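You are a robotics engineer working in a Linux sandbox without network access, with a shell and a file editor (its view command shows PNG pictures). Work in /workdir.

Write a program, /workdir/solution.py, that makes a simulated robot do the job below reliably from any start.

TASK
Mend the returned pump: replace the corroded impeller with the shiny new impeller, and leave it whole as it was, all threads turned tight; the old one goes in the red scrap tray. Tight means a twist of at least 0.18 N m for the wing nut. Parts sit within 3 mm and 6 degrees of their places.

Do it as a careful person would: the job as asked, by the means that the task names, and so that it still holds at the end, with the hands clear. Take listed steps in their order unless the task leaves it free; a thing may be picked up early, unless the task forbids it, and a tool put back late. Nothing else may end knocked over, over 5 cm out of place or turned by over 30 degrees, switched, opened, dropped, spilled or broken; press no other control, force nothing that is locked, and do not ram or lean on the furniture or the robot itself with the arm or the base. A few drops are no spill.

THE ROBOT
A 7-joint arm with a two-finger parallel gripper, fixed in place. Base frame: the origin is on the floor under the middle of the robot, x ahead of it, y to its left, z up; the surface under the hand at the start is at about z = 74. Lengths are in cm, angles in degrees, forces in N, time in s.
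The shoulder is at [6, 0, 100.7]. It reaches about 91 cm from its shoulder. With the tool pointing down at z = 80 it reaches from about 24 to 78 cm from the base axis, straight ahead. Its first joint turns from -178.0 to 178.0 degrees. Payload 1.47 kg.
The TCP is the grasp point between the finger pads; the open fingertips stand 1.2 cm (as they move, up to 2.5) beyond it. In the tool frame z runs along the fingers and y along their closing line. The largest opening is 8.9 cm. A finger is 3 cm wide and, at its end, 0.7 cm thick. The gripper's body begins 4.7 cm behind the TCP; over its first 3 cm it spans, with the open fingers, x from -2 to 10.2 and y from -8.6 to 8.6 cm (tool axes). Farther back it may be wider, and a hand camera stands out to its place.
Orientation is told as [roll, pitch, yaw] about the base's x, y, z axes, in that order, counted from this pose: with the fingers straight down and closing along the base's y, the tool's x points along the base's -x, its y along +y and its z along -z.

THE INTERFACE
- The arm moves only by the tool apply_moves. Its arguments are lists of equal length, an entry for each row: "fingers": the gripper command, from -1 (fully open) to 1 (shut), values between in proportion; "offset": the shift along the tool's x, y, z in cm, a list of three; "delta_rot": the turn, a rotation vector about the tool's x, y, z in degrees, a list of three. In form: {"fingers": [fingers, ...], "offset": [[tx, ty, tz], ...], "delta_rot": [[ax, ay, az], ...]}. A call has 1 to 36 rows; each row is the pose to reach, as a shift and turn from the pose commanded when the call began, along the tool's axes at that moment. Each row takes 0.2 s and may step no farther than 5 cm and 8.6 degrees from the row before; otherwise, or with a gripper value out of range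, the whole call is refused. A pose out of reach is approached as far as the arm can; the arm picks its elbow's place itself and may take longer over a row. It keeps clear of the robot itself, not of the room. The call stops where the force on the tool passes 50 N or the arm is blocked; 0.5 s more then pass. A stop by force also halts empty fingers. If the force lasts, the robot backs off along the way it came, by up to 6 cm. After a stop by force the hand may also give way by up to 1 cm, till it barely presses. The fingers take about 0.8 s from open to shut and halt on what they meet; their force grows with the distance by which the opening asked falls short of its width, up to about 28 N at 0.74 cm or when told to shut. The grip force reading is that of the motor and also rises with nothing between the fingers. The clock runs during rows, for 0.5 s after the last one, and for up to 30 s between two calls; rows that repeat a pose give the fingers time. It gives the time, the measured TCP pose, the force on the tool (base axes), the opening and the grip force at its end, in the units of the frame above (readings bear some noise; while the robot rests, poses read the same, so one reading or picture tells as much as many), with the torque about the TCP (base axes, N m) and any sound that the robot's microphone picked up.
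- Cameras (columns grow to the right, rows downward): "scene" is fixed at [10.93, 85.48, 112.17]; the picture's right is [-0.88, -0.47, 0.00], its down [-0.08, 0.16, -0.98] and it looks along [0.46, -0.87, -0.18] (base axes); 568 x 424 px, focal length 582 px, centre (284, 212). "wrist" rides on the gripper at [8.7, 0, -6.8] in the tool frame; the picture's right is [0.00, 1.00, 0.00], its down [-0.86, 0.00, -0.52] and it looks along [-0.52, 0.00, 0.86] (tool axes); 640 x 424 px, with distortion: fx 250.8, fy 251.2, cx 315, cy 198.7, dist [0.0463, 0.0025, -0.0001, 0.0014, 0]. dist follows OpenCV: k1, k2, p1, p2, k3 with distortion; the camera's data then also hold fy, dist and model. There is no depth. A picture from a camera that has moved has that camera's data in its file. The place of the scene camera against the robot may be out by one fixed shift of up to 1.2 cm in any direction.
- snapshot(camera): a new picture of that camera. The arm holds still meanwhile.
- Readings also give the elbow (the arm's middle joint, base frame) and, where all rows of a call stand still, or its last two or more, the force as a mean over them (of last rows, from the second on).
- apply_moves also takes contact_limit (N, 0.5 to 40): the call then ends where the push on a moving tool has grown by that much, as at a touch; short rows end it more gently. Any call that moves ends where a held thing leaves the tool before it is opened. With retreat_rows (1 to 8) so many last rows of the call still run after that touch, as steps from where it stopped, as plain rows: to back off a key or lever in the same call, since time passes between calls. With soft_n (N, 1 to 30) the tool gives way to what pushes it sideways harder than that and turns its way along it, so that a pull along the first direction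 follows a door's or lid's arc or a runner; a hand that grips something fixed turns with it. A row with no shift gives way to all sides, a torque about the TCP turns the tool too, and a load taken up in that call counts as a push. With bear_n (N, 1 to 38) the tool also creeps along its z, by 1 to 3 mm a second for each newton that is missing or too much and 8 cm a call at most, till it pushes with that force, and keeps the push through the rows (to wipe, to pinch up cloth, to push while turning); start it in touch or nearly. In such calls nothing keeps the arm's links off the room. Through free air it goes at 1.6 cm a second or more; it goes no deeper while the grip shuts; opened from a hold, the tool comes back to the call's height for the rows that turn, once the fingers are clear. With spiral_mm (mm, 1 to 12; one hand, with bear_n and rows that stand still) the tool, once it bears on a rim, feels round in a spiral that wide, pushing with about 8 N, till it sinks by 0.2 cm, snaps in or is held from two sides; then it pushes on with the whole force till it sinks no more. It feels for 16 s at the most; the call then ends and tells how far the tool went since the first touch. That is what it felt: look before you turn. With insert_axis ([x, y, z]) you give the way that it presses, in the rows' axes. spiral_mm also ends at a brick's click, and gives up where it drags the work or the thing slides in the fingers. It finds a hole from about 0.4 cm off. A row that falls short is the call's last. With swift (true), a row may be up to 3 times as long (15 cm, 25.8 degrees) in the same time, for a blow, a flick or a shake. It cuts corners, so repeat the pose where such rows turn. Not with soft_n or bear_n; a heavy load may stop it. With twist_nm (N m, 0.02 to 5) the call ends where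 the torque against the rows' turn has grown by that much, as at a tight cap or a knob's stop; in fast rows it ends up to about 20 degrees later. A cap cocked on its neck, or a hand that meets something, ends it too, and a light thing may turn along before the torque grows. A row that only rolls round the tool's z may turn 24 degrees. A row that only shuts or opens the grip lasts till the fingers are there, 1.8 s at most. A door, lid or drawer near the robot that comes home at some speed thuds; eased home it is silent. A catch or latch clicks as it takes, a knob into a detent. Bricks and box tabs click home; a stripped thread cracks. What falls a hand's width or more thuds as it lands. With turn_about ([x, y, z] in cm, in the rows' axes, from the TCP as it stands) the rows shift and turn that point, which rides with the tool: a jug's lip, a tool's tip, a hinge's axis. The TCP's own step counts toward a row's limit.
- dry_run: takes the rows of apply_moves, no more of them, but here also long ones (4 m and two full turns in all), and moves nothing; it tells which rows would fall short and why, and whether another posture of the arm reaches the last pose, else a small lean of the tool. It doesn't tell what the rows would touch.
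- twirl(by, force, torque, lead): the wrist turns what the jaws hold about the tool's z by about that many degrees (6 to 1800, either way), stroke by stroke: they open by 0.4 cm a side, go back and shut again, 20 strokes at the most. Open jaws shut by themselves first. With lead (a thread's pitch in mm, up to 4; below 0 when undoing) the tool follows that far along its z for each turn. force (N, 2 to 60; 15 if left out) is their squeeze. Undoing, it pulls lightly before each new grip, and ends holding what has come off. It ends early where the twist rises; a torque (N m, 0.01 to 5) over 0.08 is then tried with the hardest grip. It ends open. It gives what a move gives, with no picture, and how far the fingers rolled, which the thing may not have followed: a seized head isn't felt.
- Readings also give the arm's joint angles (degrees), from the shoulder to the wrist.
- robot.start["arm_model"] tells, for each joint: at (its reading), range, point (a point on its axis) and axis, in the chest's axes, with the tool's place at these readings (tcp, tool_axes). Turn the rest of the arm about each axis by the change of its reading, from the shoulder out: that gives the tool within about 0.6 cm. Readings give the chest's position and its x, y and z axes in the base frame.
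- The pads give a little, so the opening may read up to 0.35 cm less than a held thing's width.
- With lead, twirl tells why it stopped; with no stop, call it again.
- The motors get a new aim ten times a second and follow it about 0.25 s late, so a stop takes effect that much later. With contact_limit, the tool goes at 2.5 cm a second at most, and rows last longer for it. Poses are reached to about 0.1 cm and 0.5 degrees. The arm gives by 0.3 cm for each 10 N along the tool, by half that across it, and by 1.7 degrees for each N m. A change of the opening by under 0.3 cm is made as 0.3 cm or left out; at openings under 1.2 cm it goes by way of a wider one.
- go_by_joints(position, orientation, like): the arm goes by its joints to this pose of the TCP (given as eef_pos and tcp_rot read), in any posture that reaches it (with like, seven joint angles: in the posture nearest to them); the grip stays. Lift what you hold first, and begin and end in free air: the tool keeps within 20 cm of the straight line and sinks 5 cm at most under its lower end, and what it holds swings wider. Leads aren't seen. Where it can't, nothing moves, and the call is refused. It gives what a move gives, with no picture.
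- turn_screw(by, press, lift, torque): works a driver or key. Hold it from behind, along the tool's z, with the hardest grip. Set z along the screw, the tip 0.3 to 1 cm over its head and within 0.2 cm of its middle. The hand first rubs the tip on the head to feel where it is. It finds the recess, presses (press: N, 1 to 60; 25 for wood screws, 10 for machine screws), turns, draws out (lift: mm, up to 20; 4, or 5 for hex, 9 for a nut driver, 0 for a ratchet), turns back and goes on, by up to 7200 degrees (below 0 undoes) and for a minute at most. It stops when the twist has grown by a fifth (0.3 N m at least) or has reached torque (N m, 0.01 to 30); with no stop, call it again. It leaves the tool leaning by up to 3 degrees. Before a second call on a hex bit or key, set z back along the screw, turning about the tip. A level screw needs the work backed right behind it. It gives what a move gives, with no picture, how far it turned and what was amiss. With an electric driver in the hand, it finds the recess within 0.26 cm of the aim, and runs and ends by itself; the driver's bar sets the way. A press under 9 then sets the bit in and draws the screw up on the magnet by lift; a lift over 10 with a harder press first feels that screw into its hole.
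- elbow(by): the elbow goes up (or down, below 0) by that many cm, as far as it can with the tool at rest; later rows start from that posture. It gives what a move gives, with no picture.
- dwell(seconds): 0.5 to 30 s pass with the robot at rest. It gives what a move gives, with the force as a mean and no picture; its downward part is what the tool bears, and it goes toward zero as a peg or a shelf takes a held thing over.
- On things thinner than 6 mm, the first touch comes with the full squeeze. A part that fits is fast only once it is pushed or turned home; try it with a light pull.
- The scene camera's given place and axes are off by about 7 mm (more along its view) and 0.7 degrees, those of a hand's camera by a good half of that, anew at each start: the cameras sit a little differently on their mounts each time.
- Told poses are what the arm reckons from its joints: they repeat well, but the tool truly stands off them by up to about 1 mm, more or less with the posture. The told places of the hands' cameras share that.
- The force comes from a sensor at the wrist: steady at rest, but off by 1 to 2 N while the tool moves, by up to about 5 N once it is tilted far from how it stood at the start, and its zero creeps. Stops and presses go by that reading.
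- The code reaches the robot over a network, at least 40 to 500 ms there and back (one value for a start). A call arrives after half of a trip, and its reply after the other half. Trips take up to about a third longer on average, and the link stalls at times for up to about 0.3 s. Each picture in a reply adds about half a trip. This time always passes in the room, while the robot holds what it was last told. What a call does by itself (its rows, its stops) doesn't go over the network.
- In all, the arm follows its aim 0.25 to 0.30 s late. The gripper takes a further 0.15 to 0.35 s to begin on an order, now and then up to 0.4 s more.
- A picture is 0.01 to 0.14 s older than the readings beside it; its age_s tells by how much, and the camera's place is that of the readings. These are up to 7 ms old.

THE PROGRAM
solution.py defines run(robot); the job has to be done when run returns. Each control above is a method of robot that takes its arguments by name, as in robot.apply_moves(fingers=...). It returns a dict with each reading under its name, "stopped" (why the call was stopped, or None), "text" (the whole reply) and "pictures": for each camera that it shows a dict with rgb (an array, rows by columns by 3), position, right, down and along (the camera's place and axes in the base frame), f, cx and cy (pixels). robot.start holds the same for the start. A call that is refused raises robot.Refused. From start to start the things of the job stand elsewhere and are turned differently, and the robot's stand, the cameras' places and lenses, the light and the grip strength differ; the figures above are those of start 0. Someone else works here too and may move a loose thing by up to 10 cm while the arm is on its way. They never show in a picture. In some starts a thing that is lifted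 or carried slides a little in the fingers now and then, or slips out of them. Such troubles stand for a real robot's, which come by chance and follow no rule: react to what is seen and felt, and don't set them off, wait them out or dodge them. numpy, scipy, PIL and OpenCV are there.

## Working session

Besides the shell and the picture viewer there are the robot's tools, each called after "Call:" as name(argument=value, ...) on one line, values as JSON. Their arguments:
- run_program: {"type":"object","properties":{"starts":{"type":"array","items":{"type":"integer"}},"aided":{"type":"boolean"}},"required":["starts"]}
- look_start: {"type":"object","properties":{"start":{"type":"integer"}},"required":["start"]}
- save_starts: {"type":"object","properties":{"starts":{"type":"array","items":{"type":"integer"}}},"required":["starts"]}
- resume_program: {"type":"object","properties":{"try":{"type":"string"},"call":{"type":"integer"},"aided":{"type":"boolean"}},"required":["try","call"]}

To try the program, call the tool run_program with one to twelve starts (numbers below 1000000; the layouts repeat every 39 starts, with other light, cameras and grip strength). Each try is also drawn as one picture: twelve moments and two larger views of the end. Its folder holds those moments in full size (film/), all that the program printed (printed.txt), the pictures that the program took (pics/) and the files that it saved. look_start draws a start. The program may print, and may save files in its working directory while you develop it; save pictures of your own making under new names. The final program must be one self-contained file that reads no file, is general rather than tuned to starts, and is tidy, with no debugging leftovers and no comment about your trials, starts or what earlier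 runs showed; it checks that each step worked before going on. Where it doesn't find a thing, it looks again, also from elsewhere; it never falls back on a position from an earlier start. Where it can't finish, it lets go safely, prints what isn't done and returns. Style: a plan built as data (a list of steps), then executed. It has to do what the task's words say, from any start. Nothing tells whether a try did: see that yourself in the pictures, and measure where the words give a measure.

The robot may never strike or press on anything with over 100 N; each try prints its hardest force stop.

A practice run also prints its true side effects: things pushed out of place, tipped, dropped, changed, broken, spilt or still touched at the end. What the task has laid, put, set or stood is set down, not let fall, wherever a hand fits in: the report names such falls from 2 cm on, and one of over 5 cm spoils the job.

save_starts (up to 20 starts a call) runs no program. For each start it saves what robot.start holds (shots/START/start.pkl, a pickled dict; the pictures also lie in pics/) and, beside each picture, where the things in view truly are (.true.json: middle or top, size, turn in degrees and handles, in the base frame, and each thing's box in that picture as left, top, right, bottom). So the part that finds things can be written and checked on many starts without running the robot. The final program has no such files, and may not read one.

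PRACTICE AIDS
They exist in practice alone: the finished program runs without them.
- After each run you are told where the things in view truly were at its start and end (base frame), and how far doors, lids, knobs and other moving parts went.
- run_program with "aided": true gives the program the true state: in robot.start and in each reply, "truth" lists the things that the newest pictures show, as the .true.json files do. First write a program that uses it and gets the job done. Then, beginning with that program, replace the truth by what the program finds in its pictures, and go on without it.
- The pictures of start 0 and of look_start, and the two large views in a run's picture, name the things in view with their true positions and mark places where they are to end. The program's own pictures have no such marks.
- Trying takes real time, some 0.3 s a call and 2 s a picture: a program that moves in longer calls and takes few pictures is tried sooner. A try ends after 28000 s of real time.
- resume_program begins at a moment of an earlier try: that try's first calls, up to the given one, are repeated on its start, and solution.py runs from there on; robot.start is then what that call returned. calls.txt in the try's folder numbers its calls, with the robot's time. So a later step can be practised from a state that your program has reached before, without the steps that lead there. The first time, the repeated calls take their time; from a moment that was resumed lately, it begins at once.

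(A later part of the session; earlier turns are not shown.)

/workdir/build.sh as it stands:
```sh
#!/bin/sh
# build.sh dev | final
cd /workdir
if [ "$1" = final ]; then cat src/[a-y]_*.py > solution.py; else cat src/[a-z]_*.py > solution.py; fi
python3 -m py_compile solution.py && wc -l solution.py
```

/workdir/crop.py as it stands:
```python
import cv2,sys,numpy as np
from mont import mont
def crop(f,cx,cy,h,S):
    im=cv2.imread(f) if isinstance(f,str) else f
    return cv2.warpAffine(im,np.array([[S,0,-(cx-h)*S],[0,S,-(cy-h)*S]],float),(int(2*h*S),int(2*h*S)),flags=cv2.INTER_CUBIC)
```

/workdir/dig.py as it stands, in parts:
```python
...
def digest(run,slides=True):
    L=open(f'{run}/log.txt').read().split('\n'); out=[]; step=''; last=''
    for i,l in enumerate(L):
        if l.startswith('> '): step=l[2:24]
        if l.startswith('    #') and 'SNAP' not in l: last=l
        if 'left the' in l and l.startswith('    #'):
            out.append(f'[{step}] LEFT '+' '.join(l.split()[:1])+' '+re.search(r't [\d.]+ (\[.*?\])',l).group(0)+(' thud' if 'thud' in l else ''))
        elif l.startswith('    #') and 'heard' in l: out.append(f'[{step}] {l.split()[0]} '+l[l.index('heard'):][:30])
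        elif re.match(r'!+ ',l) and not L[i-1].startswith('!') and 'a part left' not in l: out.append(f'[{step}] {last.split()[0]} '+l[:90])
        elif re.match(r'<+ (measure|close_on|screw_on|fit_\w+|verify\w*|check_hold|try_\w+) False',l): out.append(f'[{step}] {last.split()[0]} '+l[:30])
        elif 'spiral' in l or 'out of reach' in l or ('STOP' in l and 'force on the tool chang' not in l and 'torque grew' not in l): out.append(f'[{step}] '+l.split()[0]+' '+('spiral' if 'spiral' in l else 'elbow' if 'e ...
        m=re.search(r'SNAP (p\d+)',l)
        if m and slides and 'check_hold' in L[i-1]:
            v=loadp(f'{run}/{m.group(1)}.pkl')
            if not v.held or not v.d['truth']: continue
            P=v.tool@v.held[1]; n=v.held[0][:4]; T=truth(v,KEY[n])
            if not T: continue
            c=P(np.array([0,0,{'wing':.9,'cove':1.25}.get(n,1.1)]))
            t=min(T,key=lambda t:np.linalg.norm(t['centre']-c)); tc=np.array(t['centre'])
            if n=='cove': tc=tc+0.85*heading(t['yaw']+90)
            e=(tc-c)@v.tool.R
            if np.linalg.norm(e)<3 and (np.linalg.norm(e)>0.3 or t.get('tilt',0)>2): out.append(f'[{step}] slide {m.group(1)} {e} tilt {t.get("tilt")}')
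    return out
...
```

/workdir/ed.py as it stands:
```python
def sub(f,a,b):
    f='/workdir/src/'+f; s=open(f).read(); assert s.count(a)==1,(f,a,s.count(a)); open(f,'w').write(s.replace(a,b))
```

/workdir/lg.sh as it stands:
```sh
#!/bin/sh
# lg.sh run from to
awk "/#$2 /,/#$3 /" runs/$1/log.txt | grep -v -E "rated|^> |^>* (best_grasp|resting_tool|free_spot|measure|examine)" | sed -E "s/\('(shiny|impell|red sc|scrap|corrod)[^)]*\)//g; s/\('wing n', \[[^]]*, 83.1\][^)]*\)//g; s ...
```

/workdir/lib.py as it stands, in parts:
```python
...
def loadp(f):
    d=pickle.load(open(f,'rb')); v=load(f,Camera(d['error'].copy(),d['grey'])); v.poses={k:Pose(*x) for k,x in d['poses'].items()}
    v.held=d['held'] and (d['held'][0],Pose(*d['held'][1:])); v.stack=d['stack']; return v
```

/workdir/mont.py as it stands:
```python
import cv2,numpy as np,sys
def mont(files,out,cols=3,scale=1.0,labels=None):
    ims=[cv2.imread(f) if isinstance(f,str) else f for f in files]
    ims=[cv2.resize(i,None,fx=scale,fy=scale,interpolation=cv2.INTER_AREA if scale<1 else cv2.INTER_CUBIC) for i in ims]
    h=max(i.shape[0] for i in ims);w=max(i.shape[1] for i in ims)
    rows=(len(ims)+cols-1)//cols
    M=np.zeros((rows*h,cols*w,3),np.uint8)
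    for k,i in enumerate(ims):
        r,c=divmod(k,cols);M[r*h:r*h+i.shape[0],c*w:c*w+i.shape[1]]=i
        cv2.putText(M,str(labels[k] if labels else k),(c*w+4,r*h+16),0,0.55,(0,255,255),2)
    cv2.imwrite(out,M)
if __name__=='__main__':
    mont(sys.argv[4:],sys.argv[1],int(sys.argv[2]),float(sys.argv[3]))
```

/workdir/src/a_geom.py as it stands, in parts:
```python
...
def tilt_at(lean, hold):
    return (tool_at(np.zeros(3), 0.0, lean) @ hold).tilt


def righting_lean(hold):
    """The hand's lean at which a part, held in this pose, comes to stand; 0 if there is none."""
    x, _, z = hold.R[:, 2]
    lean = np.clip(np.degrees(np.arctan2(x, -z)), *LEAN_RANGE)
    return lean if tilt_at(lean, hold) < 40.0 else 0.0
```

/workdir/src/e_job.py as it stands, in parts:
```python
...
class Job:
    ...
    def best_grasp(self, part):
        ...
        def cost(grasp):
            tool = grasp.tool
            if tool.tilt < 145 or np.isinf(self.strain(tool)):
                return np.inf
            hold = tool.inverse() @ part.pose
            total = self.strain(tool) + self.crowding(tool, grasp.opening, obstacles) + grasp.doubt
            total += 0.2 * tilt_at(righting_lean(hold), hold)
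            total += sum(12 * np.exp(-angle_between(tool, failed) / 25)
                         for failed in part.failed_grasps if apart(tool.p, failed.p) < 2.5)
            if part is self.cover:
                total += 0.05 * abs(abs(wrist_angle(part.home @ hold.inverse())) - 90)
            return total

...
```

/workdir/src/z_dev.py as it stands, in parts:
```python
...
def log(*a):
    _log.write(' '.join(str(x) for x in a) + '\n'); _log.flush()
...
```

```bash
cd /workdir; python3 - <<'E'
from ed import sub
sub('e_job.py',"total += 0.2 * tilt_at(righting_lean(hold), hold)","total += 0.2 * max(0.0, tilt_at(righting_lean(hold), hold) - 25.0)")
s=open('dig.py').read()
s=s.replace("elif 'spiral' in l or 'out of reach' in l or","elif 'spiral' in l or ('out of reach' in l and 'elbow' not in l) or")
open('dig.py','w').write(s)
E
./build.sh dev
```

```text
1524 solution.py
```

Call:
run_program(starts=[36,37,38,31,12,13,14,15,16,17,18,19], aided=true)

```text
start 36: the program ran to its end; ended at 1219 s after 662 calls; force stops 0; side effects: none; picture: runs/022_start36/film.png
truly, at the start (base frame, cm): shiny new impeller middle [54.1, 6.1, 75.1], turned -85.0 degrees; impeller cover middle [71.2, 5.0, 82.8], turned -90.0 degrees; wing nut middle [74.7, 0.4, 83.1], turned -90.0 degrees; wing nut middle [74.7, 9.6, 83.1], turned -90.0 degrees; wing nut middle [66.7, 5.0, 83.1], turned -90.0 degrees; scrap top [73.0, -19.0, 74.4], turned -87.0 degrees
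truly, at the end (base frame, cm): impeller cover middle [71.1, 5.0, 82.8], turned -90.0 degrees; wing nut middle [74.7, 0.4, 83.1], turned 107.0 degrees; wing nut middle [74.7, 9.6, 83.1], turned -69.0 degrees; wing nut middle [66.7, 5.0, 83.1], turned 110.0 degrees; corroded impeller middle [72.7, -18.9, 75.5], turned 161.0 degrees; scrap top [73.0, -19.0, 74.4], turned -87.0 degrees; red scrap tray middle [73.0, -19.0, 76.0], turned -87.0 degrees; leaflet middle [96.2, -13.7, 87.3], turned -83.0 degrees
The pump is mended.

start 37: the program ran to its end; ended at 1302 s after 642 calls; force stops 0; side effects: none; picture: runs/022_start37/film.png
truly, at the start (base frame, cm): shiny new impeller middle [70.4, 22.2, 75.1], turned -128.0 degrees; impeller cover middle [71.2, 10.0, 82.8], turned -90.0 degrees; wing nut middle [74.7, 5.4, 83.1], turned -90.0 degrees; wing nut middle [74.7, 14.6, 83.1], turned -90.0 degrees; wing nut middle [66.7, 10.0, 83.1], turned -90.0 degrees; scrap top [73.0, -14.0, 74.4], turned -87.0 degrees
truly, at the end (base frame, cm): impeller cover middle [71.2, 10.1, 82.8], turned -90.0 degrees; wing nut middle [74.7, 5.4, 83.1], turned 105.0 degrees; wing nut middle [74.7, 14.6, 83.1], turned -67.0 degrees; wing nut middle [66.7, 10.0, 83.1], turned -73.0 degrees; red scrap tray middle [73.0, -14.0, 76.0], turned -87.0 degrees; leaflet middle [98.2, -2.4, 87.3], turned -101.0 degrees
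The pump is mended.

start 38: the program ran to its end; ended at 1233 s after 663 calls; force stops 0; side effects: none; picture: runs/022_start38/film.png
truly, at the start (base frame, cm): shiny new impeller middle [53.5, -31.4, 75.1], turned 44.0 degrees; impeller cover middle [50.3, -43.2, 82.8], turned -135.0 degrees; wing nut middle [49.5, -49.0, 83.1], turned -135.0 degrees; wing nut middle [56.0, -42.5, 83.1], turned -135.0 degrees; wing nut middle [47.2, -40.1, 83.1], turned -135.0 degrees; scrap top [34.7, -61.5, 74.4], turned -132.0 degrees; red scrap tray middle [34.7, -61.5, 76.0], turned -132.0 degrees
truly, at the end (base frame, cm): impeller cover middle [50.2, -43.2, 82.8], turned -135.0 degrees; wing nut middle [49.5, -49.0, 83.1], turned 55.0 degrees; wing nut middle [56.0, -42.5, 83.1], turned -119.0 degrees; wing nut middle [47.2, -40.1, 83.1], turned 60.0 degrees; corroded impeller middle [34.6, -60.2, 75.5], turned -34.0 degrees; red scrap tray middle [34.7, -61.5, 76.0], turned -132.0 degrees; leaflet middle [62.3, -68.1, 87.3], turned -152.0 degrees
The pump is mended.

start 31: the program ran to its end; ended at 1206 s after 665 calls; force stops 0; side effects: none; picture: runs/022_start31/film.png
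truly, at the start (base frame, cm): shiny new impeller middle [63.2, 12.3, 75.1], turned -134.0 degrees; impeller cover middle [71.1, 0.0, 82.8], turned -90.0 degrees; wing nut middle [74.7, -4.6, 83.1], turned -90.0 degrees; wing nut middle [74.7, 4.6, 83.1], turned -90.0 degrees; wing nut middle [66.7, 0.0, 83.1], turned -90.0 degrees; scrap top [73.0, -24.0, 74.4], turned -87.0 degrees
truly, at the end (base frame, cm): impeller cover middle [71.1, 0.0, 82.8], turned -90.0 degrees; wing nut middle [74.6, -4.6, 83.1], turned 105.0 degrees; wing nut middle [74.6, 4.6, 83.1], turned -73.0 degrees; wing nut middle [66.7, 0.0, 83.1], turned 105.0 degrees; corroded impeller middle [72.1, -23.7, 75.5], turned 180.0 degrees; red scrap tray middle [73.0, -24.0, 76.0], turned -87.0 degrees; leaflet middle [93.0, -14.0, 87.3], turned -92.0 degrees
The pump is mended.

start 12: the program ran to its end; ended at 1286 s after 694 calls; force stops 0; side effects: none; picture: runs/022_start12/film.png
truly, at the start (base frame, cm): shiny new impeller middle [73.1, 8.9, 75.1], turned 98.0 degrees; impeller cover middle [66.1, -5.0, 82.8], turned -90.0 degrees; wing nut middle [69.6, -9.6, 83.1], turned -90.0 degrees; wing nut middle [69.6, -0.4, 83.1], turned -90.0 degrees; wing nut middle [61.7, -5.0, 83.1], turned -90.0 degrees; scrap top [68.0, -29.0, 74.4], turned -87.0 degrees
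truly, at the end (base frame, cm): impeller cover middle [66.1, -5.1, 82.8], turned -90.0 degrees; wing nut middle [69.6, -9.6, 83.1], turned 104.0 degrees; wing nut middle [69.6, -0.4, 83.1], turned -72.0 degrees; wing nut middle [61.7, -5.0, 83.1], turned 102.0 degrees; corroded impeller middle [67.6, -28.2, 75.5], turned -100.0 degrees; scrap top [68.0, -29.0, 74.4], turned -87.0 degrees; red scrap tray middle [68.0, -29.0, 76.0], turned -87.0 degrees
The pump is mended.

start 13: the program ran to its end; ended at 1288 s after 660 calls; force stops 0; side effects: none; picture: runs/022_start13/film.png
truly, at the start (base frame, cm): shiny new impeller middle [52.3, 13.4, 75.1], turned -59.0 degrees; impeller cover middle [66.1, 0.0, 82.8], turned -90.0 degrees; wing nut middle [69.7, -4.6, 83.1], turned -90.0 degrees; wing nut middle [69.7, 4.6, 83.1], turned -90.0 degrees; wing nut middle [61.7, 0.0, 83.1], turned -90.0 degrees; scrap top [68.0, -24.0, 74.4], turned -87.0 degrees; red scrap tray middle [68.0, -24.0, 76.0], turned -87.0 degrees
truly, at the end (base frame, cm): impeller cover middle [66.2, 0.0, 82.8], turned -90.0 degrees; wing nut middle [69.7, -4.6, 83.1], turned 102.0 degrees; wing nut middle [69.7, 4.6, 83.1], turned -68.0 degrees; wing nut middle [61.7, 0.0, 83.1], turned 104.0 degrees; corroded impeller middle [67.1, -24.1, 75.5], turned 164.0 degrees; scrap top [68.0, -24.0, 74.4], turned -87.0 degrees; red scrap tray middle [68.0, -24.0, 76.0], turned -87.0 degrees; leaflet middle [90.1, -12.5, 87.3], turned -84.0 degrees
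The pump is mended.

start 14: the program ran to its end; ended at 1421 s after 681 calls; force stops 0; side effects: none; picture: runs/022_start14/film.png
truly, at the start (base frame, cm): shiny new impeller middle [56.9, 20.1, 75.1], turned 169.0 degrees; impeller cover middle [61.1, 0.0, 82.8], turned -90.0 degrees; wing nut middle [64.6, -4.6, 83.1], turned -90.0 degrees; wing nut middle [64.7, 4.6, 83.1], turned -90.0 degrees; wing nut middle [56.7, 0.0, 83.1], turned -90.0 degrees; scrap top [63.0, -24.0, 74.4], turned -87.0 degrees; red scrap tray middle [63.0, -24.0, 76.0], turned -87.0 degrees
truly, at the end (base frame, cm): impeller cover middle [61.1, 0.0, 82.8], turned -90.0 degrees; wing nut middle [64.6, -4.6, 83.1], turned 103.0 degrees; wing nut middle [64.7, 4.6, 83.1], turned -69.0 degrees; wing nut middle [56.7, 0.0, 83.1], turned 101.0 degrees; corroded impeller middle [62.0, -23.4, 75.5], turned 165.0 degrees; red scrap tray middle [63.0, -24.0, 76.0], turned -87.0 degrees; leaflet middle [85.7, -22.5, 87.3], turned -94.0 degrees
The pump is mended.

start 15: the program ran to its end; ended at 1331 s after 684 calls; force stops 0; side effects: none; picture: runs/022_start15/film.png
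truly, at the start (base frame, cm): shiny new impeller middle [49.8, -2.3, 75.1], turned -106.0 degrees; impeller cover middle [61.1, 0.0, 82.8], turned -90.0 degrees; wing nut middle [64.6, -4.6, 83.1], turned -90.0 degrees; wing nut middle [64.7, 4.6, 83.1], turned -90.0 degrees; wing nut middle [56.7, 0.0, 83.1], turned -90.0 degrees; scrap top [63.0, -24.0, 74.4], turned -87.0 degrees
truly, at the end (base frame, cm): impeller cover middle [61.1, -0.1, 82.8], turned -90.0 degrees; wing nut middle [64.6, -4.6, 83.1], turned 104.0 degrees; wing nut middle [64.7, 4.6, 83.1], turned -70.0 degrees; wing nut middle [56.7, 0.0, 83.1], turned 104.0 degrees; corroded impeller middle [62.3, -23.4, 75.5], turned 18.0 degrees; red scrap tray middle [63.0, -24.0, 76.0], turned -87.0 degrees; leaflet middle [85.1, -8.3, 87.3], turned -103.0 degrees
The pump is mended.

start 16: the program ran to its end; ended at 1173 s after 659 calls; force stops 0; side effects: none; picture: runs/022_start16/film.png
truly, at the start (base frame, cm): shiny new impeller middle [69.1, 27.5, 75.1], turned -15.0 degrees; impeller cover middle [66.2, 15.0, 82.8], turned -90.0 degrees; wing nut middle [69.7, 10.4, 83.1], turned -90.0 degrees; wing nut middle [69.7, 19.6, 83.1], turned -90.0 degrees; wing nut middle [61.7, 15.0, 83.1], turned -90.0 degrees; scrap top [68.0, -9.0, 74.4], turned -87.0 degrees
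truly, at the end (base frame, cm): impeller cover middle [66.1, 14.9, 82.8], turned -90.0 degrees; wing nut middle [69.7, 10.4, 83.1], turned -73.0 degrees; wing nut middle [69.7, 19.6, 83.1], turned -73.0 degrees; wing nut middle [61.7, 15.0, 83.1], turned -77.0 degrees; corroded impeller middle [66.9, -8.8, 75.5], turned -39.0 degrees; red scrap tray middle [68.0, -9.0, 76.0], turned -87.0 degrees; leaflet middle [92.0, 7.2, 87.3], turned -88.0 degrees
The pump is mended.

start 17: the program ran to its end; ended at 1170 s after 647 calls; force stops 0; side effects: none; picture: runs/022_start17/film.png
truly, at the start (base frame, cm): shiny new impeller middle [67.9, 30.4, 75.1], turned 117.0 degrees; impeller cover middle [61.2, 15.0, 82.8], turned -90.0 degrees; wing nut middle [64.7, 10.4, 83.1], turned -90.0 degrees; wing nut middle [64.7, 19.6, 83.1], turned -90.0 degrees; wing nut middle [56.7, 15.0, 83.1], turned -90.0 degrees; scrap top [63.0, -9.0, 74.4], turned -87.0 degrees
truly, at the end (base frame, cm): impeller cover middle [61.2, 14.9, 82.8], turned -90.0 degrees; wing nut middle [64.7, 10.4, 83.1], turned -77.0 degrees; wing nut middle [64.7, 19.6, 83.1], turned 109.0 degrees; wing nut middle [56.7, 15.0, 83.1], turned -80.0 degrees; corroded impeller middle [62.7, -9.0, 75.5], turned -103.0 degrees; scrap top [63.0, -9.0, 74.4], turned -87.0 degrees; red scrap tray middle [63.0, -9.0, 76.0], turned -87.0 degrees; leaflet middle [88.5, 3.8, 87.3], turned -86.0 degrees
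The pump is mended.

start 18: the program ran to its end; ended at 1307 s after 685 calls; force stops 0; side effects: none; picture: runs/022_start18/film.png
truly, at the start (base frame, cm): shiny new impeller middle [58.5, 10.9, 75.1], turned -163.0 degrees; impeller cover middle [61.1, 0.0, 82.8], turned -90.0 degrees; wing nut middle [64.7, -4.6, 83.1], turned -90.0 degrees; wing nut middle [64.7, 4.6, 83.1], turned -90.0 degrees; wing nut middle [56.7, 0.0, 83.1], turned -90.0 degrees; scrap top [63.0, -24.0, 74.4], turned -87.0 degrees; red scrap tray middle [63.0, -24.0, 76.0], turned -87.0 degrees
truly, at the end (base frame, cm): impeller cover middle [61.1, -0.1, 82.8], turned -90.0 degrees; wing nut middle [64.7, -4.6, 83.1], turned 108.0 degrees; wing nut middle [64.6, 4.6, 83.1], turned -68.0 degrees; wing nut middle [56.7, 0.0, 83.1], turned 107.0 degrees; corroded impeller middle [62.0, -23.4, 75.5], turned 169.0 degrees; scrap top [63.0, -24.0, 74.4], turned -87.0 degrees; red scrap tray middle [63.0, -24.0, 76.0], turned -87.0 degrees
The pump is mended.

start 19: the program ran to its end; ended at 1471 s after 751 calls; force stops 0; side effects: none; picture: runs/022_start19/film.png
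truly, at the start (base frame, cm): shiny new impeller middle [77.7, 10.2, 75.1], turned -147.0 degrees; impeller cover middle [66.1, 0.0, 82.8], turned -90.0 degrees; wing nut middle [69.6, -4.6, 83.1], turned -90.0 degrees; wing nut middle [69.7, 4.6, 83.1], turned -90.0 degrees; wing nut middle [61.7, 0.0, 83.1], turned -90.0 degrees; scrap top [68.0, -24.0, 74.4], turned -87.0 degrees
truly, at the end (base frame, cm): impeller cover middle [66.1, 0.0, 82.8], turned -90.0 degrees; wing nut middle [69.6, -4.6, 83.1], turned 104.0 degrees; wing nut middle [69.7, 4.6, 83.1], turned -68.0 degrees; wing nut middle [61.7, 0.0, 83.1], turned 100.0 degrees; corroded impeller middle [66.8, -23.0, 75.5], turned 165.0 degrees; red scrap tray middle [68.0, -24.0, 76.0], turned -87.0 degrees
The pump is mended.
```

```bash
cd /workdir; OMP_NUM_THREADS=1 python3 dig.py 022 20 | cut -c1-150
```

```text
022_start12 The pump is mended.
     [carry corroded impelle] #320 ]  ['out of reach, approached as far as the arm can: row 8 (row 8: the arm is stretched; s
     [carry corroded impelle] #321 ]  ['out of reach, approached as far as the arm can: row 3 (row 3: the arm is stretched; s
     [carry corroded impelle] #322 ]  ['out of reach, approached as far as the arm can: row 1 (row 1: the arm is stretched; s
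     [carry corroded impelle] #323 !!! set_down Setback('the corroded impeller did not touch down')
     [carry wing nut 2 . .] #505 spiral
     [carry wing nut 3 . .] #579 <<< measure False P(55.78,-18.
     [carry wing nut 3 . .] #579 !! pick_up Setback('the wing nut 3 is not where it was seen')
     [carry wing nut 3 . .] #628 spiral
022_start13 The pump is mended.
     [carry cover . .] #396 spiral
     [carry wing nut 2 . .] #507 spiral
     [carry wing nut 3 . .] #593 spiral
022_start14 The pump is mended.
     [carry wing nut 1 . .] #429 spiral
     [carry wing nut 3 . .] #585 <<< measure False P(50.31,-13.
     [carry wing nut 3 . .] #585 !! pick_up Setback('the wing nut 3 is not where it was seen')
022_start15 The pump is mended.
     [carry wing nut 3 . .] #617 spiral
022_start16 The pump is mended.
022_start17 The pump is mended.
     [carry wing nut 1 . .] #405 spiral
     [carry wing nut 2 . .] #492 spiral
     [carry wing nut 3 . .] #579 spiral
022_start18 The pump is mended.
     [carry wing nut 1 . .] LEFT #120 t 214.9 [64.75, 4.79, 89.49]
     [carry wing nut 1 . .] #120 !!! set_down Setback('a part slipped out of the fingers')
     [carry wing nut 1 . .] LEFT #131 t 234.0 [64.62, 4.64, 86.32]
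     [carry wing nut 1 . .] #131 !! unscrew Setback('a part slipped out of the fingers')
     [carry wing nut 1 . .] #452 spiral
     [carry wing nut 3 . .] #619 spiral
022_start19 The pump is mended.
     [carry cover . .] LEFT #293 t 545.0 [56.57, 6.93, 89.5]
     [carry cover . .] #293 !!! set_down Setback('a part slipped out of the fingers')
     [carry cover . .] LEFT #308 t 578.0 [56.74, 4.36, 89.69]
     [carry cover . .] #308 !!! set_down Setback('a part slipped out of the fingers')
     [carry new impeller . .] LEFT #384 t 754.3 [76.14, 9.6, 89.75] thud
     [carry new impeller . .] #384 !!! offer Setback('a part slipped out of the fingers')
     [carry wing nut 1 . .] LEFT #465 t 925.2 [68.97, 8.21, 89.47] thud
     [carry wing nut 1 . .] #465 !! screw_on Setback('a part slipped out of the fingers')
     [carry wing nut 1 . .] #481 -22]  ['out of reach, approached as far as the arm can: row 3 (row 3: the arm is stretched
     [carry wing nut 1 . .] #482 -20]  ['out of reach, approached as far as the arm can: row 1 (row 1: the arm is stretched
     [carry wing nut 1 . .] #483 -20]  ['out of reach, approached as far as the arm can: row 1 (row 1: the arm is stretched
     [carry wing nut 1 . .] #484 !!! set_down Setback('the wing nut 1 did not touch down')
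     [carry wing nut 1 . .] #513 spiral
     [carry wing nut 2 . .] #598 spiral
     [carry wing nut 3 . .] #685 spiral
022_start31 The pump is mended.
022_start36 The pump is mended.
     [carry wing nut 1 . .] #435 spiral
022_start37 The pump is mended.
     [carry cover . .] #380 spiral
     [carry wing nut 1 . .] #407 spiral
     [carry wing nut 2 . .] #490 spiral
     [carry wing nut 3 . .] #575 spiral
022_start38 The pump is mended.
     [carry wing nut 1 . .] #424 spiral
     [carry wing nut 2 . .] #509 spiral
     [carry wing nut 3 . .] #595 spiral
```

```bash
cd /workdir; cp -r src src_v3; ./lg.sh 022_start12 317 330 175; echo; ./lg.sh 022_start18 117 140 150 | grep -v "^<<<<"; echo;  ./lg.sh 022_start19 466 488 175
```

```text
 #317 SNAP p021 ('wing n', [55.9, -18.5, 74.9], 75.0, 0) ('wing n', [58.9, 10.6, 74.9], 105.0, 0) ('wing n', [50.9, -11.9, 74.9], 75.0, 0) 
 #318 apply 24 [66.23, -28.87, 98.96] [0.1, -0.2, 67.4] F [0.1, 0.1, -1.6] T -0.01 E 117 gap 2.2 28.2 J [-18, 46, -15, 46, 11, 88, 82] 
 #319 SNAP p022 ('wing n', [55.9, -18.5, 74.9], 75.0, 0) ('wing n', [58.9, 10.6, 74.9], 105.0, 0) ('wing n', [50.9, -11.9, 74.9], 75.0, 0) 
<<<<< fit_part [0.67,P(68.36,-28.42,74.05 y91.7 t0.0)]
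<<<< examine True P(68.36,-28.42,74.05 y91.7 t0.0)
>>> set_down corroded impeller [ 67.44 -28.04 74.45] [0,-8,8,-16]
<<<< resting_tool P(67.70,-27.09,78.51 y-105.0 t24.0) P(66.88,-4.88,80.75 y-29.8 t0.0)
 #320 apply 28 [66.52, -28.32, 96.6] [0.0, -6.1, 116.1] F [0.5, 0.3, -1.7] T 0.0 E 111 gap 2.2 28.0 J [-25, 58, -3, 27, 6, 99, 37] ['out of reach, approached as far as the arm
 #321 apply 35 {cl: 5} [66.39, -28.14, 95.5] [-0.1, -7.0, 124.3] F [0.4, 0.0, -1.5] T 0.01 E 108 gap 2.2 27.0 J [-26, 64, 0, 18, 4, 103, 29] ['out of reach, approached as far 
 #322 apply 20 [66.3, -28.09, 95.06] [-0.2, -7.5, 128.7] F [0.3, 0.3, -1.6] T 0.01 E 109 gap 2.2 27.5 J [-26, 62, 0, 23, 3, 101, 25] ['out of reach, approached as far as the a
 #323 apply 24 {cl: 2.5} [66.33, -28.07, 92.19] [-0.1, -7.6, 128.7] F [0.4, 0.2, -1.6] T 0.01 E 113 gap 2.2 27.8 J [-27, 55, 2, 40, 1, 91, 25] 
!!! set_down Setback('the corroded impeller did not touch down')
!! scrap Setback('the corroded impeller did not touch down')
>> recover corroded impeller
 #324 apply 11 {cl: 15} [65.04, -27.52, 94.67] [-0.1, -7.6, 128.7] F [0.4, 0.0, -1.9] T 0.0 E 115 gap 2.2 27.7 J [-27, 49, 2, 46, 1, 91, 25] 
>> scrap corroded impeller
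>>> locate scrap tray
 #325 apply 10 [66.25, -28.87, 98.95] [0.1, 0.2, 67.6] F [0.4, 0.0, -1.4] T -0.01 E 117 gap 2.2 27.7 J [-21, 46, -8, 46, 6, 87, 84] 
 #326 SNAP p023 ('wing n', [55.9, -18.5, 74.9], 75.0, 0) ('wing n', [58.9, 10.6, 74.9], 105.0, 0) ('wing n', [50.9, -11.9, 74.9], 75.0, 0) 
 #327 apply 24 [67.17, -26.58, 98.92] [0.0, 0.0, -112.7] F [0.1, 0.3, -1.8] T -0.01 E 117 gap 2.2 28.0 J [-33, 46, 21, 47, -15, 87, -85] 
 #328 SNAP p024 ('wing n', [55.9, -18.5, 74.9], 75.0, 0) ('wing n', [58.9, 10.6, 74.9], 105.0, 0) ('wing n', [50.9, -11.9, 74.9], 75.0, 0) 
<<<<< fit_part [0.65,P(68.37,-28.40,74.05 y91.7 t0.0)]
<<<< examine True P(68.37,-28.40,74.05 y91.7 t0.0)
>>> set_down corroded impeller [ 67.45 -28.02 74.45] [0,-8,8,-16]
<<<< resting_tool P(67.71,-27.07,78.51 y-105.0 t24.0) P(66.88,-4.88,80.75 y-29.8 t0.0)
 #329 apply 5 [67.73, -27.03, 89.9] [-0.1, -23.9, -105.0] F [0.0, 0.1, -1.5] T -0.01 E 117 gap 2.2 28.1 J [-23, 45, 12, 65, -34, 73, -78] 
 #330 apply 21 {cl: 5} [67.73, -27.05, 79.93] [-0.1, -23.9, -105.0] F [0.2, -0.2, -1.5] T -0.02 E 114 gap 2.2 28.2 J [-23, 52, 10, 70, -36, 63, -73] 

 #117 apply 6 [64.64, 4.58, 86.73] [0.0, 0.0, -86.0] F [-0.2, 0.2, -0.5] T 0.01 E 123 gap 0.32 25.0 J [-10, 29, 17, 95, -10, 56, -83] 
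<<< comes_off True
>>> lift wing nut 1
 #118 apply 4 [64.69, 4.6, 88.25] [0.0, 0.0, -86.0] F [-0.4, 0.2, -0.5] T 0.0 E 124 gap 0.32 25.9 J [-10, 28, 17, 94, -9, 58, -83] 
>> park wing nut 1
<<< free_spot [67.42 16.63 73.98] P(64.57,4.72,82.18 y90.1 t0.0)
>>> set_down wing nut 1 [67.42 16.63 73.98] [0.00]
 #119 apply 1 [64.64, 4.57, 89.47] [0.0, 0.0, -86.0] F [-0.2, 0.0, -0.3] T 0.01 E 124 gap 0.0 16.3 J [-10, 27, 17, 93, -9, 60, -83] 
 #120 apply 6 [64.75, 4.79, 89.49] [0.0, 0.0, -86.0] F [-0.3, 0.1, -0.4] T 0.01 E 124 gap 0.0 22.9 J [-10, 27, 17, 93, -9, 60, -83] STOP row 1: the he
!!! set_down Setback('a part slipped out of the fingers')
!! park Setback('a part slipped out of the fingers')
>> recover wing nut 1
>>> let_go wing nut 1
 #121 apply 1 [64.76, 4.79, 89.49] [0.0, 0.0, -86.0] F [-0.2, 0.0, -0.3] T 0.01 E 124 gap 2.19 0.0 J [-10, 27, 17, 93, -9, 60, -83] 
 #122 apply 3 [64.81, 4.79, 93.47] [0.0, 0.0, -86.0] F [-0.3, 0.2, -0.4] T 0.02 E 125 gap 2.19 0.2 J [-10, 25, 18, 89, -8, 66, -84] 
>> locate wing nut 1
 #123 apply 3 [65.32, 2.31, 89.45] [0.0, 0.0, -76.5] F [-0.3, 0.0, -0.1] T 0.01 E 124 gap 2.19 0.1 J [-12, 28, 18, 92, -10, 61, -94] 
 #124 SNAP p018 ('wing n', [64.7, 4.6, 83.7], 95.0, 0) 
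 #125 apply 13 [62.28, 4.13, 89.49] [-0.2, 0.1, -166.3] F [-0.3, 0.1, -0.3] T 0.0 E 125 gap 2.19 0.0 J [0, 21, 5, 100, -2, 57, -8] 
 #126 SNAP p019 ('wing n', [64.7, 4.6, 83.7], 95.0, 0) 
<<< examine True P(64.58,4.69,82.83 y-84.6 t0.0)
>> unscrew wing nut 1
 #127 apply 1 [62.29, 4.14, 89.49] [-0.2, 0.0, -166.2] F [-0.4, 0.0, -0.4] T 0.0 E 125 gap 3.81 0.1 J [0, 21, 5, 100, -2, 57, -8] 
 #128 apply 14 [64.56, 4.66, 89.45] [0.0, -0.1, 95.6] F [-0.2, -0.2, -0.3] T 0.01 E 124 gap 3.81 0.0 J [12, 26, -9, 94, 5, 60, 85] 
 #129 apply 8 {cl: 5} [64.57, 4.69, 86.33] [0.0, -0.1, 95.6] F [-0.1, 0.0, -0.1] T 0.01 E 123 gap 3.81 0.0 J [12, 28, -9, 96, 5, 55, 85] 
>>> close_on wing nut 1 0.33
 #130 apply 1 [64.67, 4.69, 86.3] [-0.1, -0.1, 95.7] F [2.5, 0.2, -0.4] T 0.03 E 123 gap 0.32 25.7 J [12, 28, -9, 96, 5, 55, 85] 
 #131 apply 8 [64.62, 4.64, 86.32] [0.3, 0.1, -156.6] F [1.1, -1.4, -0.5] T 0.0 E 123 gap 0.36 25.8 J [-2, 28, 8, 96, -5, 55, -15] STOP row 5: the hel
!! unscrew Setback('a part slipped out of the fingers')
>> recover wing nut 1
>>> let_go wing nut 1
 #132 apply 1 [64.62, 4.64, 86.32] [0.3, 0.1, -156.6] F [-0.2, -0.2, -0.5] T 0.0 E 123 gap 2.19 0.0 J [-2, 28, 8, 96, -5, 55, -15] 
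 #133 apply 3 [64.55, 4.65, 90.34] [0.3, 0.1, -156.6] F [-0.1, 0.0, -0.4] T 0.0 E 124 gap 2.19 0.1 J [-2, 25, 8, 93, -4, 60, -15] 
>> locate wing nut 1
 #134 apply 3 [62.19, 3.97, 89.48] [-0.1, -0.1, -166.2] F [0.0, 0.1, -0.4] T 0.01 E 125 gap 2.19 0.0 J [-2, 21, 7, 100, -3, 57, -7] 
 #135 SNAP p020 ('wing n', [64.6, 4.6, 83.7], -157.0, 0) 
 #136 apply 13 [65.24, 2.23, 89.47] [0.1, -0.2, -76.1] F [-0.2, 0.1, -0.5] T 0.0 E 124 gap 2.19 0.1 J [-14, 28, 20, 92, -11, 60, -94] 
 #137 SNAP p021 ('wing n', [64.6, 4.6, 83.7], -157.0, 0) 
<<< examine True P(64.56,4.75,82.87 y23.5 t0.0)
>> unscrew wing nut 1
 #138 apply 1 [65.21, 2.24, 89.48] [0.0, -0.1, -76.2] F [-0.1, -0.1, -0.2] T 0.01 E 124 gap 3.81 0.0 J [-14, 28, 20, 92, -11, 61, -94] 
 #139 apply 12 [64.59, 4.72, 89.47] [-0.3, 0.0, -156.4] F [0.1, -0.1, -0.5] T 0.01 E 124 gap 3.81 0.1 J [-1, 26, 7, 93, -3, 60, -16] 
 #140 apply 8 {cl: 5} [64.54, 4.76, 86.36] [-0.3, 0.0, -156.4] F [0.1, 0.0, -0.2] T 0.01 E 123 gap 3.81 0.0 J [-1, 28, 7, 96, -4, 55, -16] 

 #466 apply 1 [68.97, 8.18, 89.51] [0.3, 0.0, -110.8] F [1.4, 0.5, -0.4] T 0.01 E 121 gap 2.2 0.0 J [0, 36, 9, 78, -6, 65, -58] 
 #467 apply 3 [68.96, 8.24, 93.51] [0.4, 0.0, -110.8] F [1.2, 0.2, -0.3] T 0.01 E 121 gap 2.2 0.0 J [1, 34, 9, 74, -5, 70, -58] 
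>> locate wing nut 1
 #468 apply 6 [66.83, 6.85, 89.47] [0.2, 0.0, -149.5] F [1.5, 0.5, -0.3] T 0.01 E 123 gap 2.2 0.0 J [4, 31, 2, 86, -1, 62, -22] 
 #469 SNAP p048 ('wing n', [54.4, -14.9, 74.9], 75.0, 0) ('wing n', [68.7, 9.4, 74.9], -129.0, 0) ('wing n', [51.4, -7.9, 74.9], 75.0, 0) 
 #470 apply 13 [70.23, 6.03, 89.54] [0.1, -0.2, -59.3] F [1.3, 0.4, -0.2] T 0.01 E 120 gap 2.2 0.1 J [-6, 39, 18, 74, -12, 67, -108] 
 #471 SNAP p049 ('wing n', [54.4, -14.9, 74.9], 75.0, 0) ('wing n', [68.7, 9.4, 74.9], -129.0, 0) ('wing n', [51.4, -7.9, 74.9], 75.0, 0) 
<<<< fit_part [0.82,P(68.65,9.52,73.98 y51.4 t0.0)]
<<< examine True P(68.65,9.52,73.98 y51.4 t0.0)
>> pick_up wing nut 1
<<< best_grasp G(P(68.82,10.69,77.54 y-128.6 t28.1) w0.3 d2.0 lean-24) P(68.65,9.52,73.98 y51.4 t0.0)
 #472 apply 1 [70.22, 6.03, 89.54] [0.0, -0.2, -59.4] F [1.4, 0.4, -0.3] T 0.01 E 120 gap 2.2 0.2 J [-6, 39, 18, 74, -12, 67, -108] 
 #473 apply 14 [68.85, 10.71, 90.04] [16.5, -23.0, -135.1] F [1.5, 0.5, 0.2] T -0.09 E 115 gap 2.2 0.1 J [20, 49, -2, 56, -23, 87, -26] 
 #474 apply 18 {cl: 5} [68.83, 10.6, 81.55] [16.5, -23.0, -135.0] F [1.6, 0.5, 0.0] T -0.09 E 113 gap 2.2 0.0 J [19, 53, -2, 63, -23, 77, -22] 
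 #475 SNAP p050 ('wing n', [54.4, -14.9, 74.9], 75.0, 0) ('wing n', [68.7, 9.4, 74.9], -129.0, 0) ('wing n', [51.4, -7.9, 74.9], 75.0, 0) 
<<< measure True P(68.66,9.49,73.98 y51.5 t0.0)
 #476 apply 6 {cl: 5} [68.99, 11.76, 79.61] [16.5, -23.0, -135.0] F [1.7, 0.6, 0.2] T -0.1 E 112 gap 2.2 0.1 J [20, 56, -2, 60, -23, 77, -21] 
 #477 apply 6 {cl: 5} [68.87, 10.65, 77.56] [16.5, -23.0, -135.0] F [1.6, 0.6, -0.1] T -0.09 E 112 gap 2.2 0.0 J [19, 57, -2, 63, -23, 73, -20] 
>>> close_on wing nut 1 0.33
 #478 apply 1 [68.87, 10.67, 77.58] [16.5, -23.0, -135.0] F [1.8, 0.7, 0.3] T -0.09 E 112 gap 0.36 25.1 J [19, 57, -2, 63, -23, 73, -20] 
>>> lift wing nut 1
 #479 apply 4 [68.92, 11.4, 78.92] [16.5, -23.0, -135.0] F [1.8, 0.6, -0.4] T -0.1 E 112 gap 0.32 25.9 J [20, 56, -2, 61, -23, 75, -20] 
>> park wing nut 1
<<< free_spot [67.43 17.6 73.98] P(68.66,9.49,73.98 y51.5 t0.0)
>>> set_down wing nut 1 [67.43 17.6 73.98] [-23.88]
<<<< resting_tool P(68.15,16.82,77.75 y120.0 t23.9) P(68.66,9.49,73.98 y51.5 t0.0)
 #480 apply 4 [68.95, 11.35, 90.04] [16.5, -23.0, -135.0] F [1.6, 0.7, -0.1] T -0.1 E 115 gap 0.32 25.6 J [20, 50, -2, 54, -22, 88, -26] 
 #481 apply 17 [68.62, 11.98, 89.96] [14.5, -23.1, -146.5] F [1.7, 0.7, 0.0] T -0.07 E 105 gap 0.32 25.7 J [20, 70, -5, 18, -15, 108, -22] ['out of reach, approached as far as
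 #482 apply 25 {cl: 5} [68.51, 12.02, 89.83] [14.5, -23.1, -147.5] F [1.5, 0.5, 0.2] T -0.06 E 105 gap 0.32 26.0 J [20, 70, -5, 19, -15, 108, -20] ['out of reach, approached a
 #483 apply 15 [68.5, 12.02, 89.7] [14.5, -23.2, -147.5] F [1.6, 0.6, 0.2] T -0.06 E 106 gap 0.32 25.0 J [20, 68, -5, 22, -15, 107, -20] ['out of reach, approached as far as t
 #484 apply 24 {cl: 2.5} [68.46, 12.04, 87.0] [14.5, -23.1, -147.5] F [1.6, 0.7, 0.2] T -0.06 E 109 gap 0.32 25.2 J [21, 62, -8, 38, -12, 97, -18] 
!!! set_down Setback('the wing nut 1 did not touch down')
!! park Setback('the wing nut 1 did not touch down')
>> recover wing nut 1
 #485 apply 11 {cl: 15} [67.08, 11.81, 89.45] [14.5, -23.2, -147.6] F [1.5, 0.7, -0.2] T -0.05 E 113 gap 0.32 25.4 J [22, 55, -8, 47, -13, 96, -18] 
 #486 apply 1 [67.07, 11.84, 89.99] [14.5, -23.1, -147.5] F [1.6, 0.9, -0.1] T -0.05 E 113 gap 0.32 25.5 J [22, 55, -8, 46, -13, 96, -18] 
>> park wing nut 1
<<< free_spot [61.43 16.6 73.98] P(68.66,9.49,73.98 y51.5 t0.0)
>>> set_down wing nut 1 [61.43 16.6 73.98] [-23.88]
<<<< resting_tool P(61.99,17.50,77.75 y-135.0 t23.9) P(68.66,9.49,73.98 y51.5 t0.0)
 #487 apply 4 [62.0, 17.51, 89.93] [-0.2, -23.6, -135.2] F [1.5, 0.6, 0.2] T 0.0 E 116 gap 0.32 25.3 J [22, 48, -2, 55, -7, 97, -23] 
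 #488 apply 23 {cl: 5} [62.0, 17.58, 79.33] [-0.1, -23.5, -135.2] F [1.6, 0.5, 0.2] T -0.01 E 113 gap 0.32 25.1 J [22, 53, -2, 64, -7, 83, -21] 
```

View /workdir/runs/022_start37/film.png

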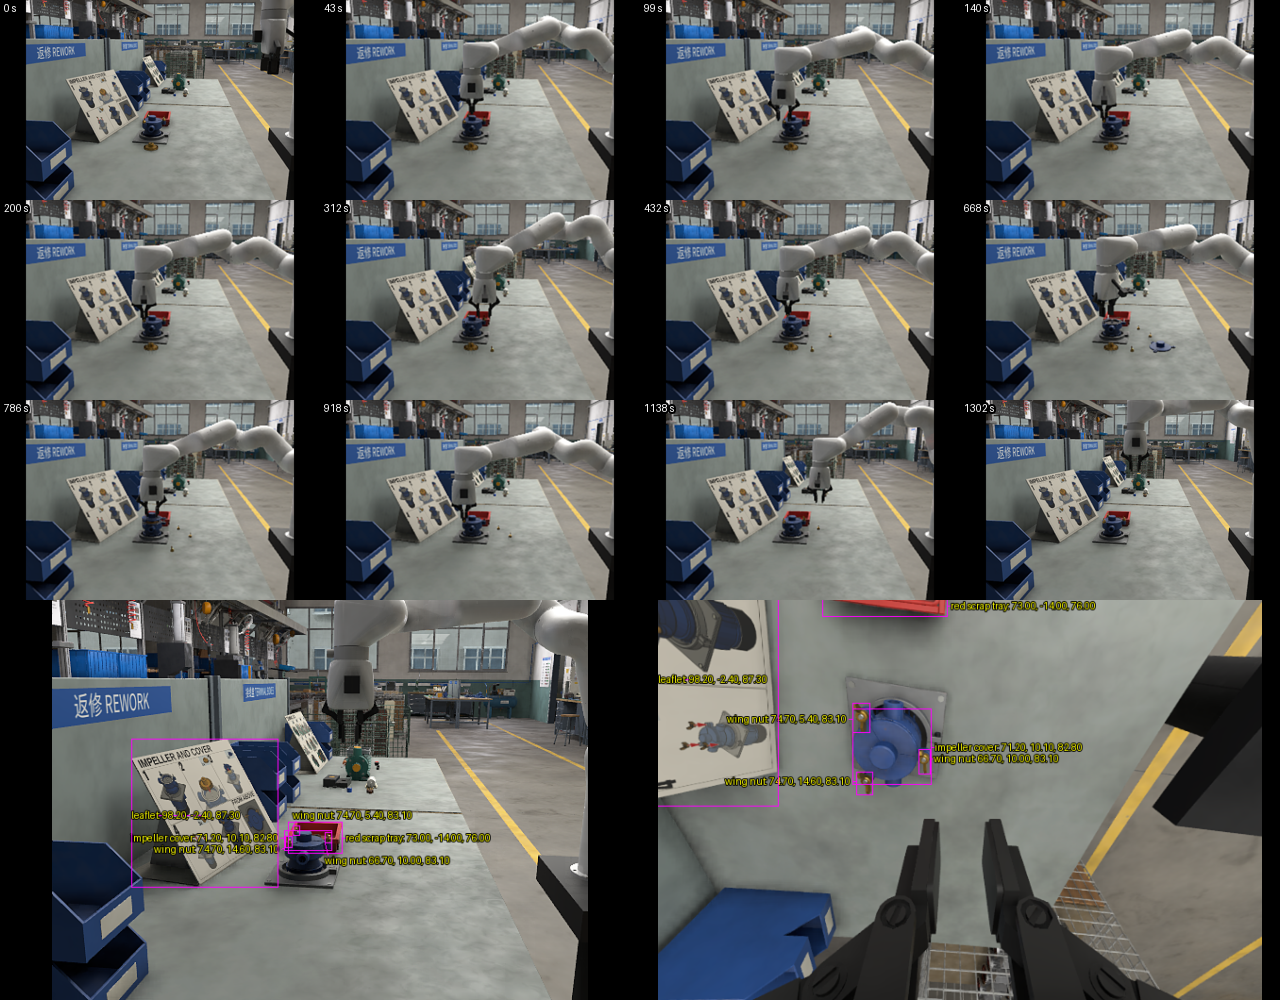

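```bash
cd /workdir; grep SNAP runs/022_start37/log.txt | grep -o "('corrod[^)]*)" | tail -1; awk '/#293 /,/#400 /' runs/022_start19/log.txt | grep -E "^<.* (best_grasp|fit_part|resting_tool|measure)|^!|^> |SNAP" | sed -E "s/\('(wing n|red sc|scrap|corrod)[^)]*\)//g; s/  +/ /g" | awk '/SNAP/{k=$0; sub(/.*SNAP p[0-9]+/,"",k); if(k==p)next; p=k}{print}' | cut -c1-130; python3 - <<'E'
from lib import *
import re
L=open('runs/022_start19/log.txt').read().split('\n'); ks=[]
for i,l in enumerate(L):
    if 'the hel' in l and 'STOP' in l:
        j=next(j for j in range(i,len(L)) if 'SNAP' in L[j]); ks.append(int(re.search(r'SNAP p(\d+)',L[j]).group(1)))
ims=[cv2.resize(loadp(f'runs/022_start19/p{k:03d}.pkl').bgr,(400,265),interpolation=cv2.INTER_AREA) for k in ks[:3]]
mont(ims,'v/a.png',3,labels=[str(k) for k in ks[:3]])
E
```

```text
('corrod', [72.6, -13.8, 75.5], -173.0, 0)
!!! set_down Setback('a part slipped out of the fingers')
!! park Setback('a part slipped out of the fingers')
 #297 SNAP p021 ('shiny ', [77.7, 10.2, 75.1], -147.0, 0) ('impell', [56.3, 3.9, 76.2], -97.0, 15) 
<<<< fit_part [0.90,P(57.30,3.70,75.16 y54.7 t14.2)]
<<< best_grasp G(P(56.92,4.15,78.92 y129.3 t6.2) w3.4 d2.0 lean6) P(57.30,3.70,75.16 y54.7 t14.2)
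<<< measure True P(57.28,3.74,75.16 y54.6 t14.2)
<<<< resting_tool P(55.62,20.41,77.73 y135.0 t7.8) P(57.28,3.74,75.16 y54.6 t14.2)
!!! set_down Setback('a part slipped out of the fingers')
!! park Setback('a part slipped out of the fingers')
 #312 SNAP p024 ('shiny ', [77.7, 10.2, 75.1], -147.0, 0) ('impell', [53.9, 3.3, 75.3], -88.0, 0) 
<<<< fit_part [0.95,P(54.62,3.45,73.98 y62.2 t0.0)]
<<< best_grasp G(P(54.62,3.45,77.58 y-42.8 t0.0) w3.4 d0.0 lean0) P(54.62,3.45,73.98 y62.2 t0.0)
<<< measure True P(54.66,3.41,73.98 y62.1 t0.0)
<<<< resting_tool P(44.44,2.58,77.53 y-75.0 t0.0) P(54.66,3.41,73.98 y62.1 t0.0)
 #329 SNAP p027 ('shiny ', [77.7, 10.2, 75.1], -147.0, 0) ('impell', [43.7, 3.0, 75.3], -120.0, 0) 
<<< measure True P(44.38,2.65,73.98 y30.0 t0.0)
> inspect_shaft
> carry corroded impeller . .
<<<<< fit_part [0.70,P(67.75,-23.44,73.98 y91.1 t0.0)]
<<<< resting_tool P(66.86,-23.12,77.88 y165.0 t0.0) P(66.93,0.10,80.68 y29.2 t0.0)
<<<<< fit_part [0.59,P(68.12,-23.43,73.98 y90.0 t0.0)]
<<<<< fit_part [0.85,P(66.69,-22.90,74.38 y0.0 t0.0)]
> carry new impeller . .
<<<< fit_part [0.97,P(77.65,10.35,73.98 y0.0 t0.0)]
<<< best_grasp G(P(77.56,10.02,77.66 y-105.0 t8.0) w2.2 d0.0 lean8) P(77.65,10.35,73.98 y0.0 t0.0)
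<<< measure True P(77.61,10.34,73.98 y-26.7 t0.0)
!!! offer Setback('a part slipped out of the fingers')
!! fit_impeller Setback('a part slipped out of the fingers')
 #388 SNAP p038 ('shiny ', [76.1, 9.8, 75.1], -153.0, 0) ('impell', [43.7, 3.0, 75.3], -120.0, 0) 
<<<< fit_part [0.97,P(76.02,9.96,73.98 y0.0 t0.0)]
<<< best_grasp G(P(76.02,9.96,77.48 y105.0 t0.0) w2.2 d0.0 lean0) P(76.02,9.96,73.98 y0.0 t0.0)
<<< measure True P(76.02,9.96,73.98 y27.4 t0.0)
```

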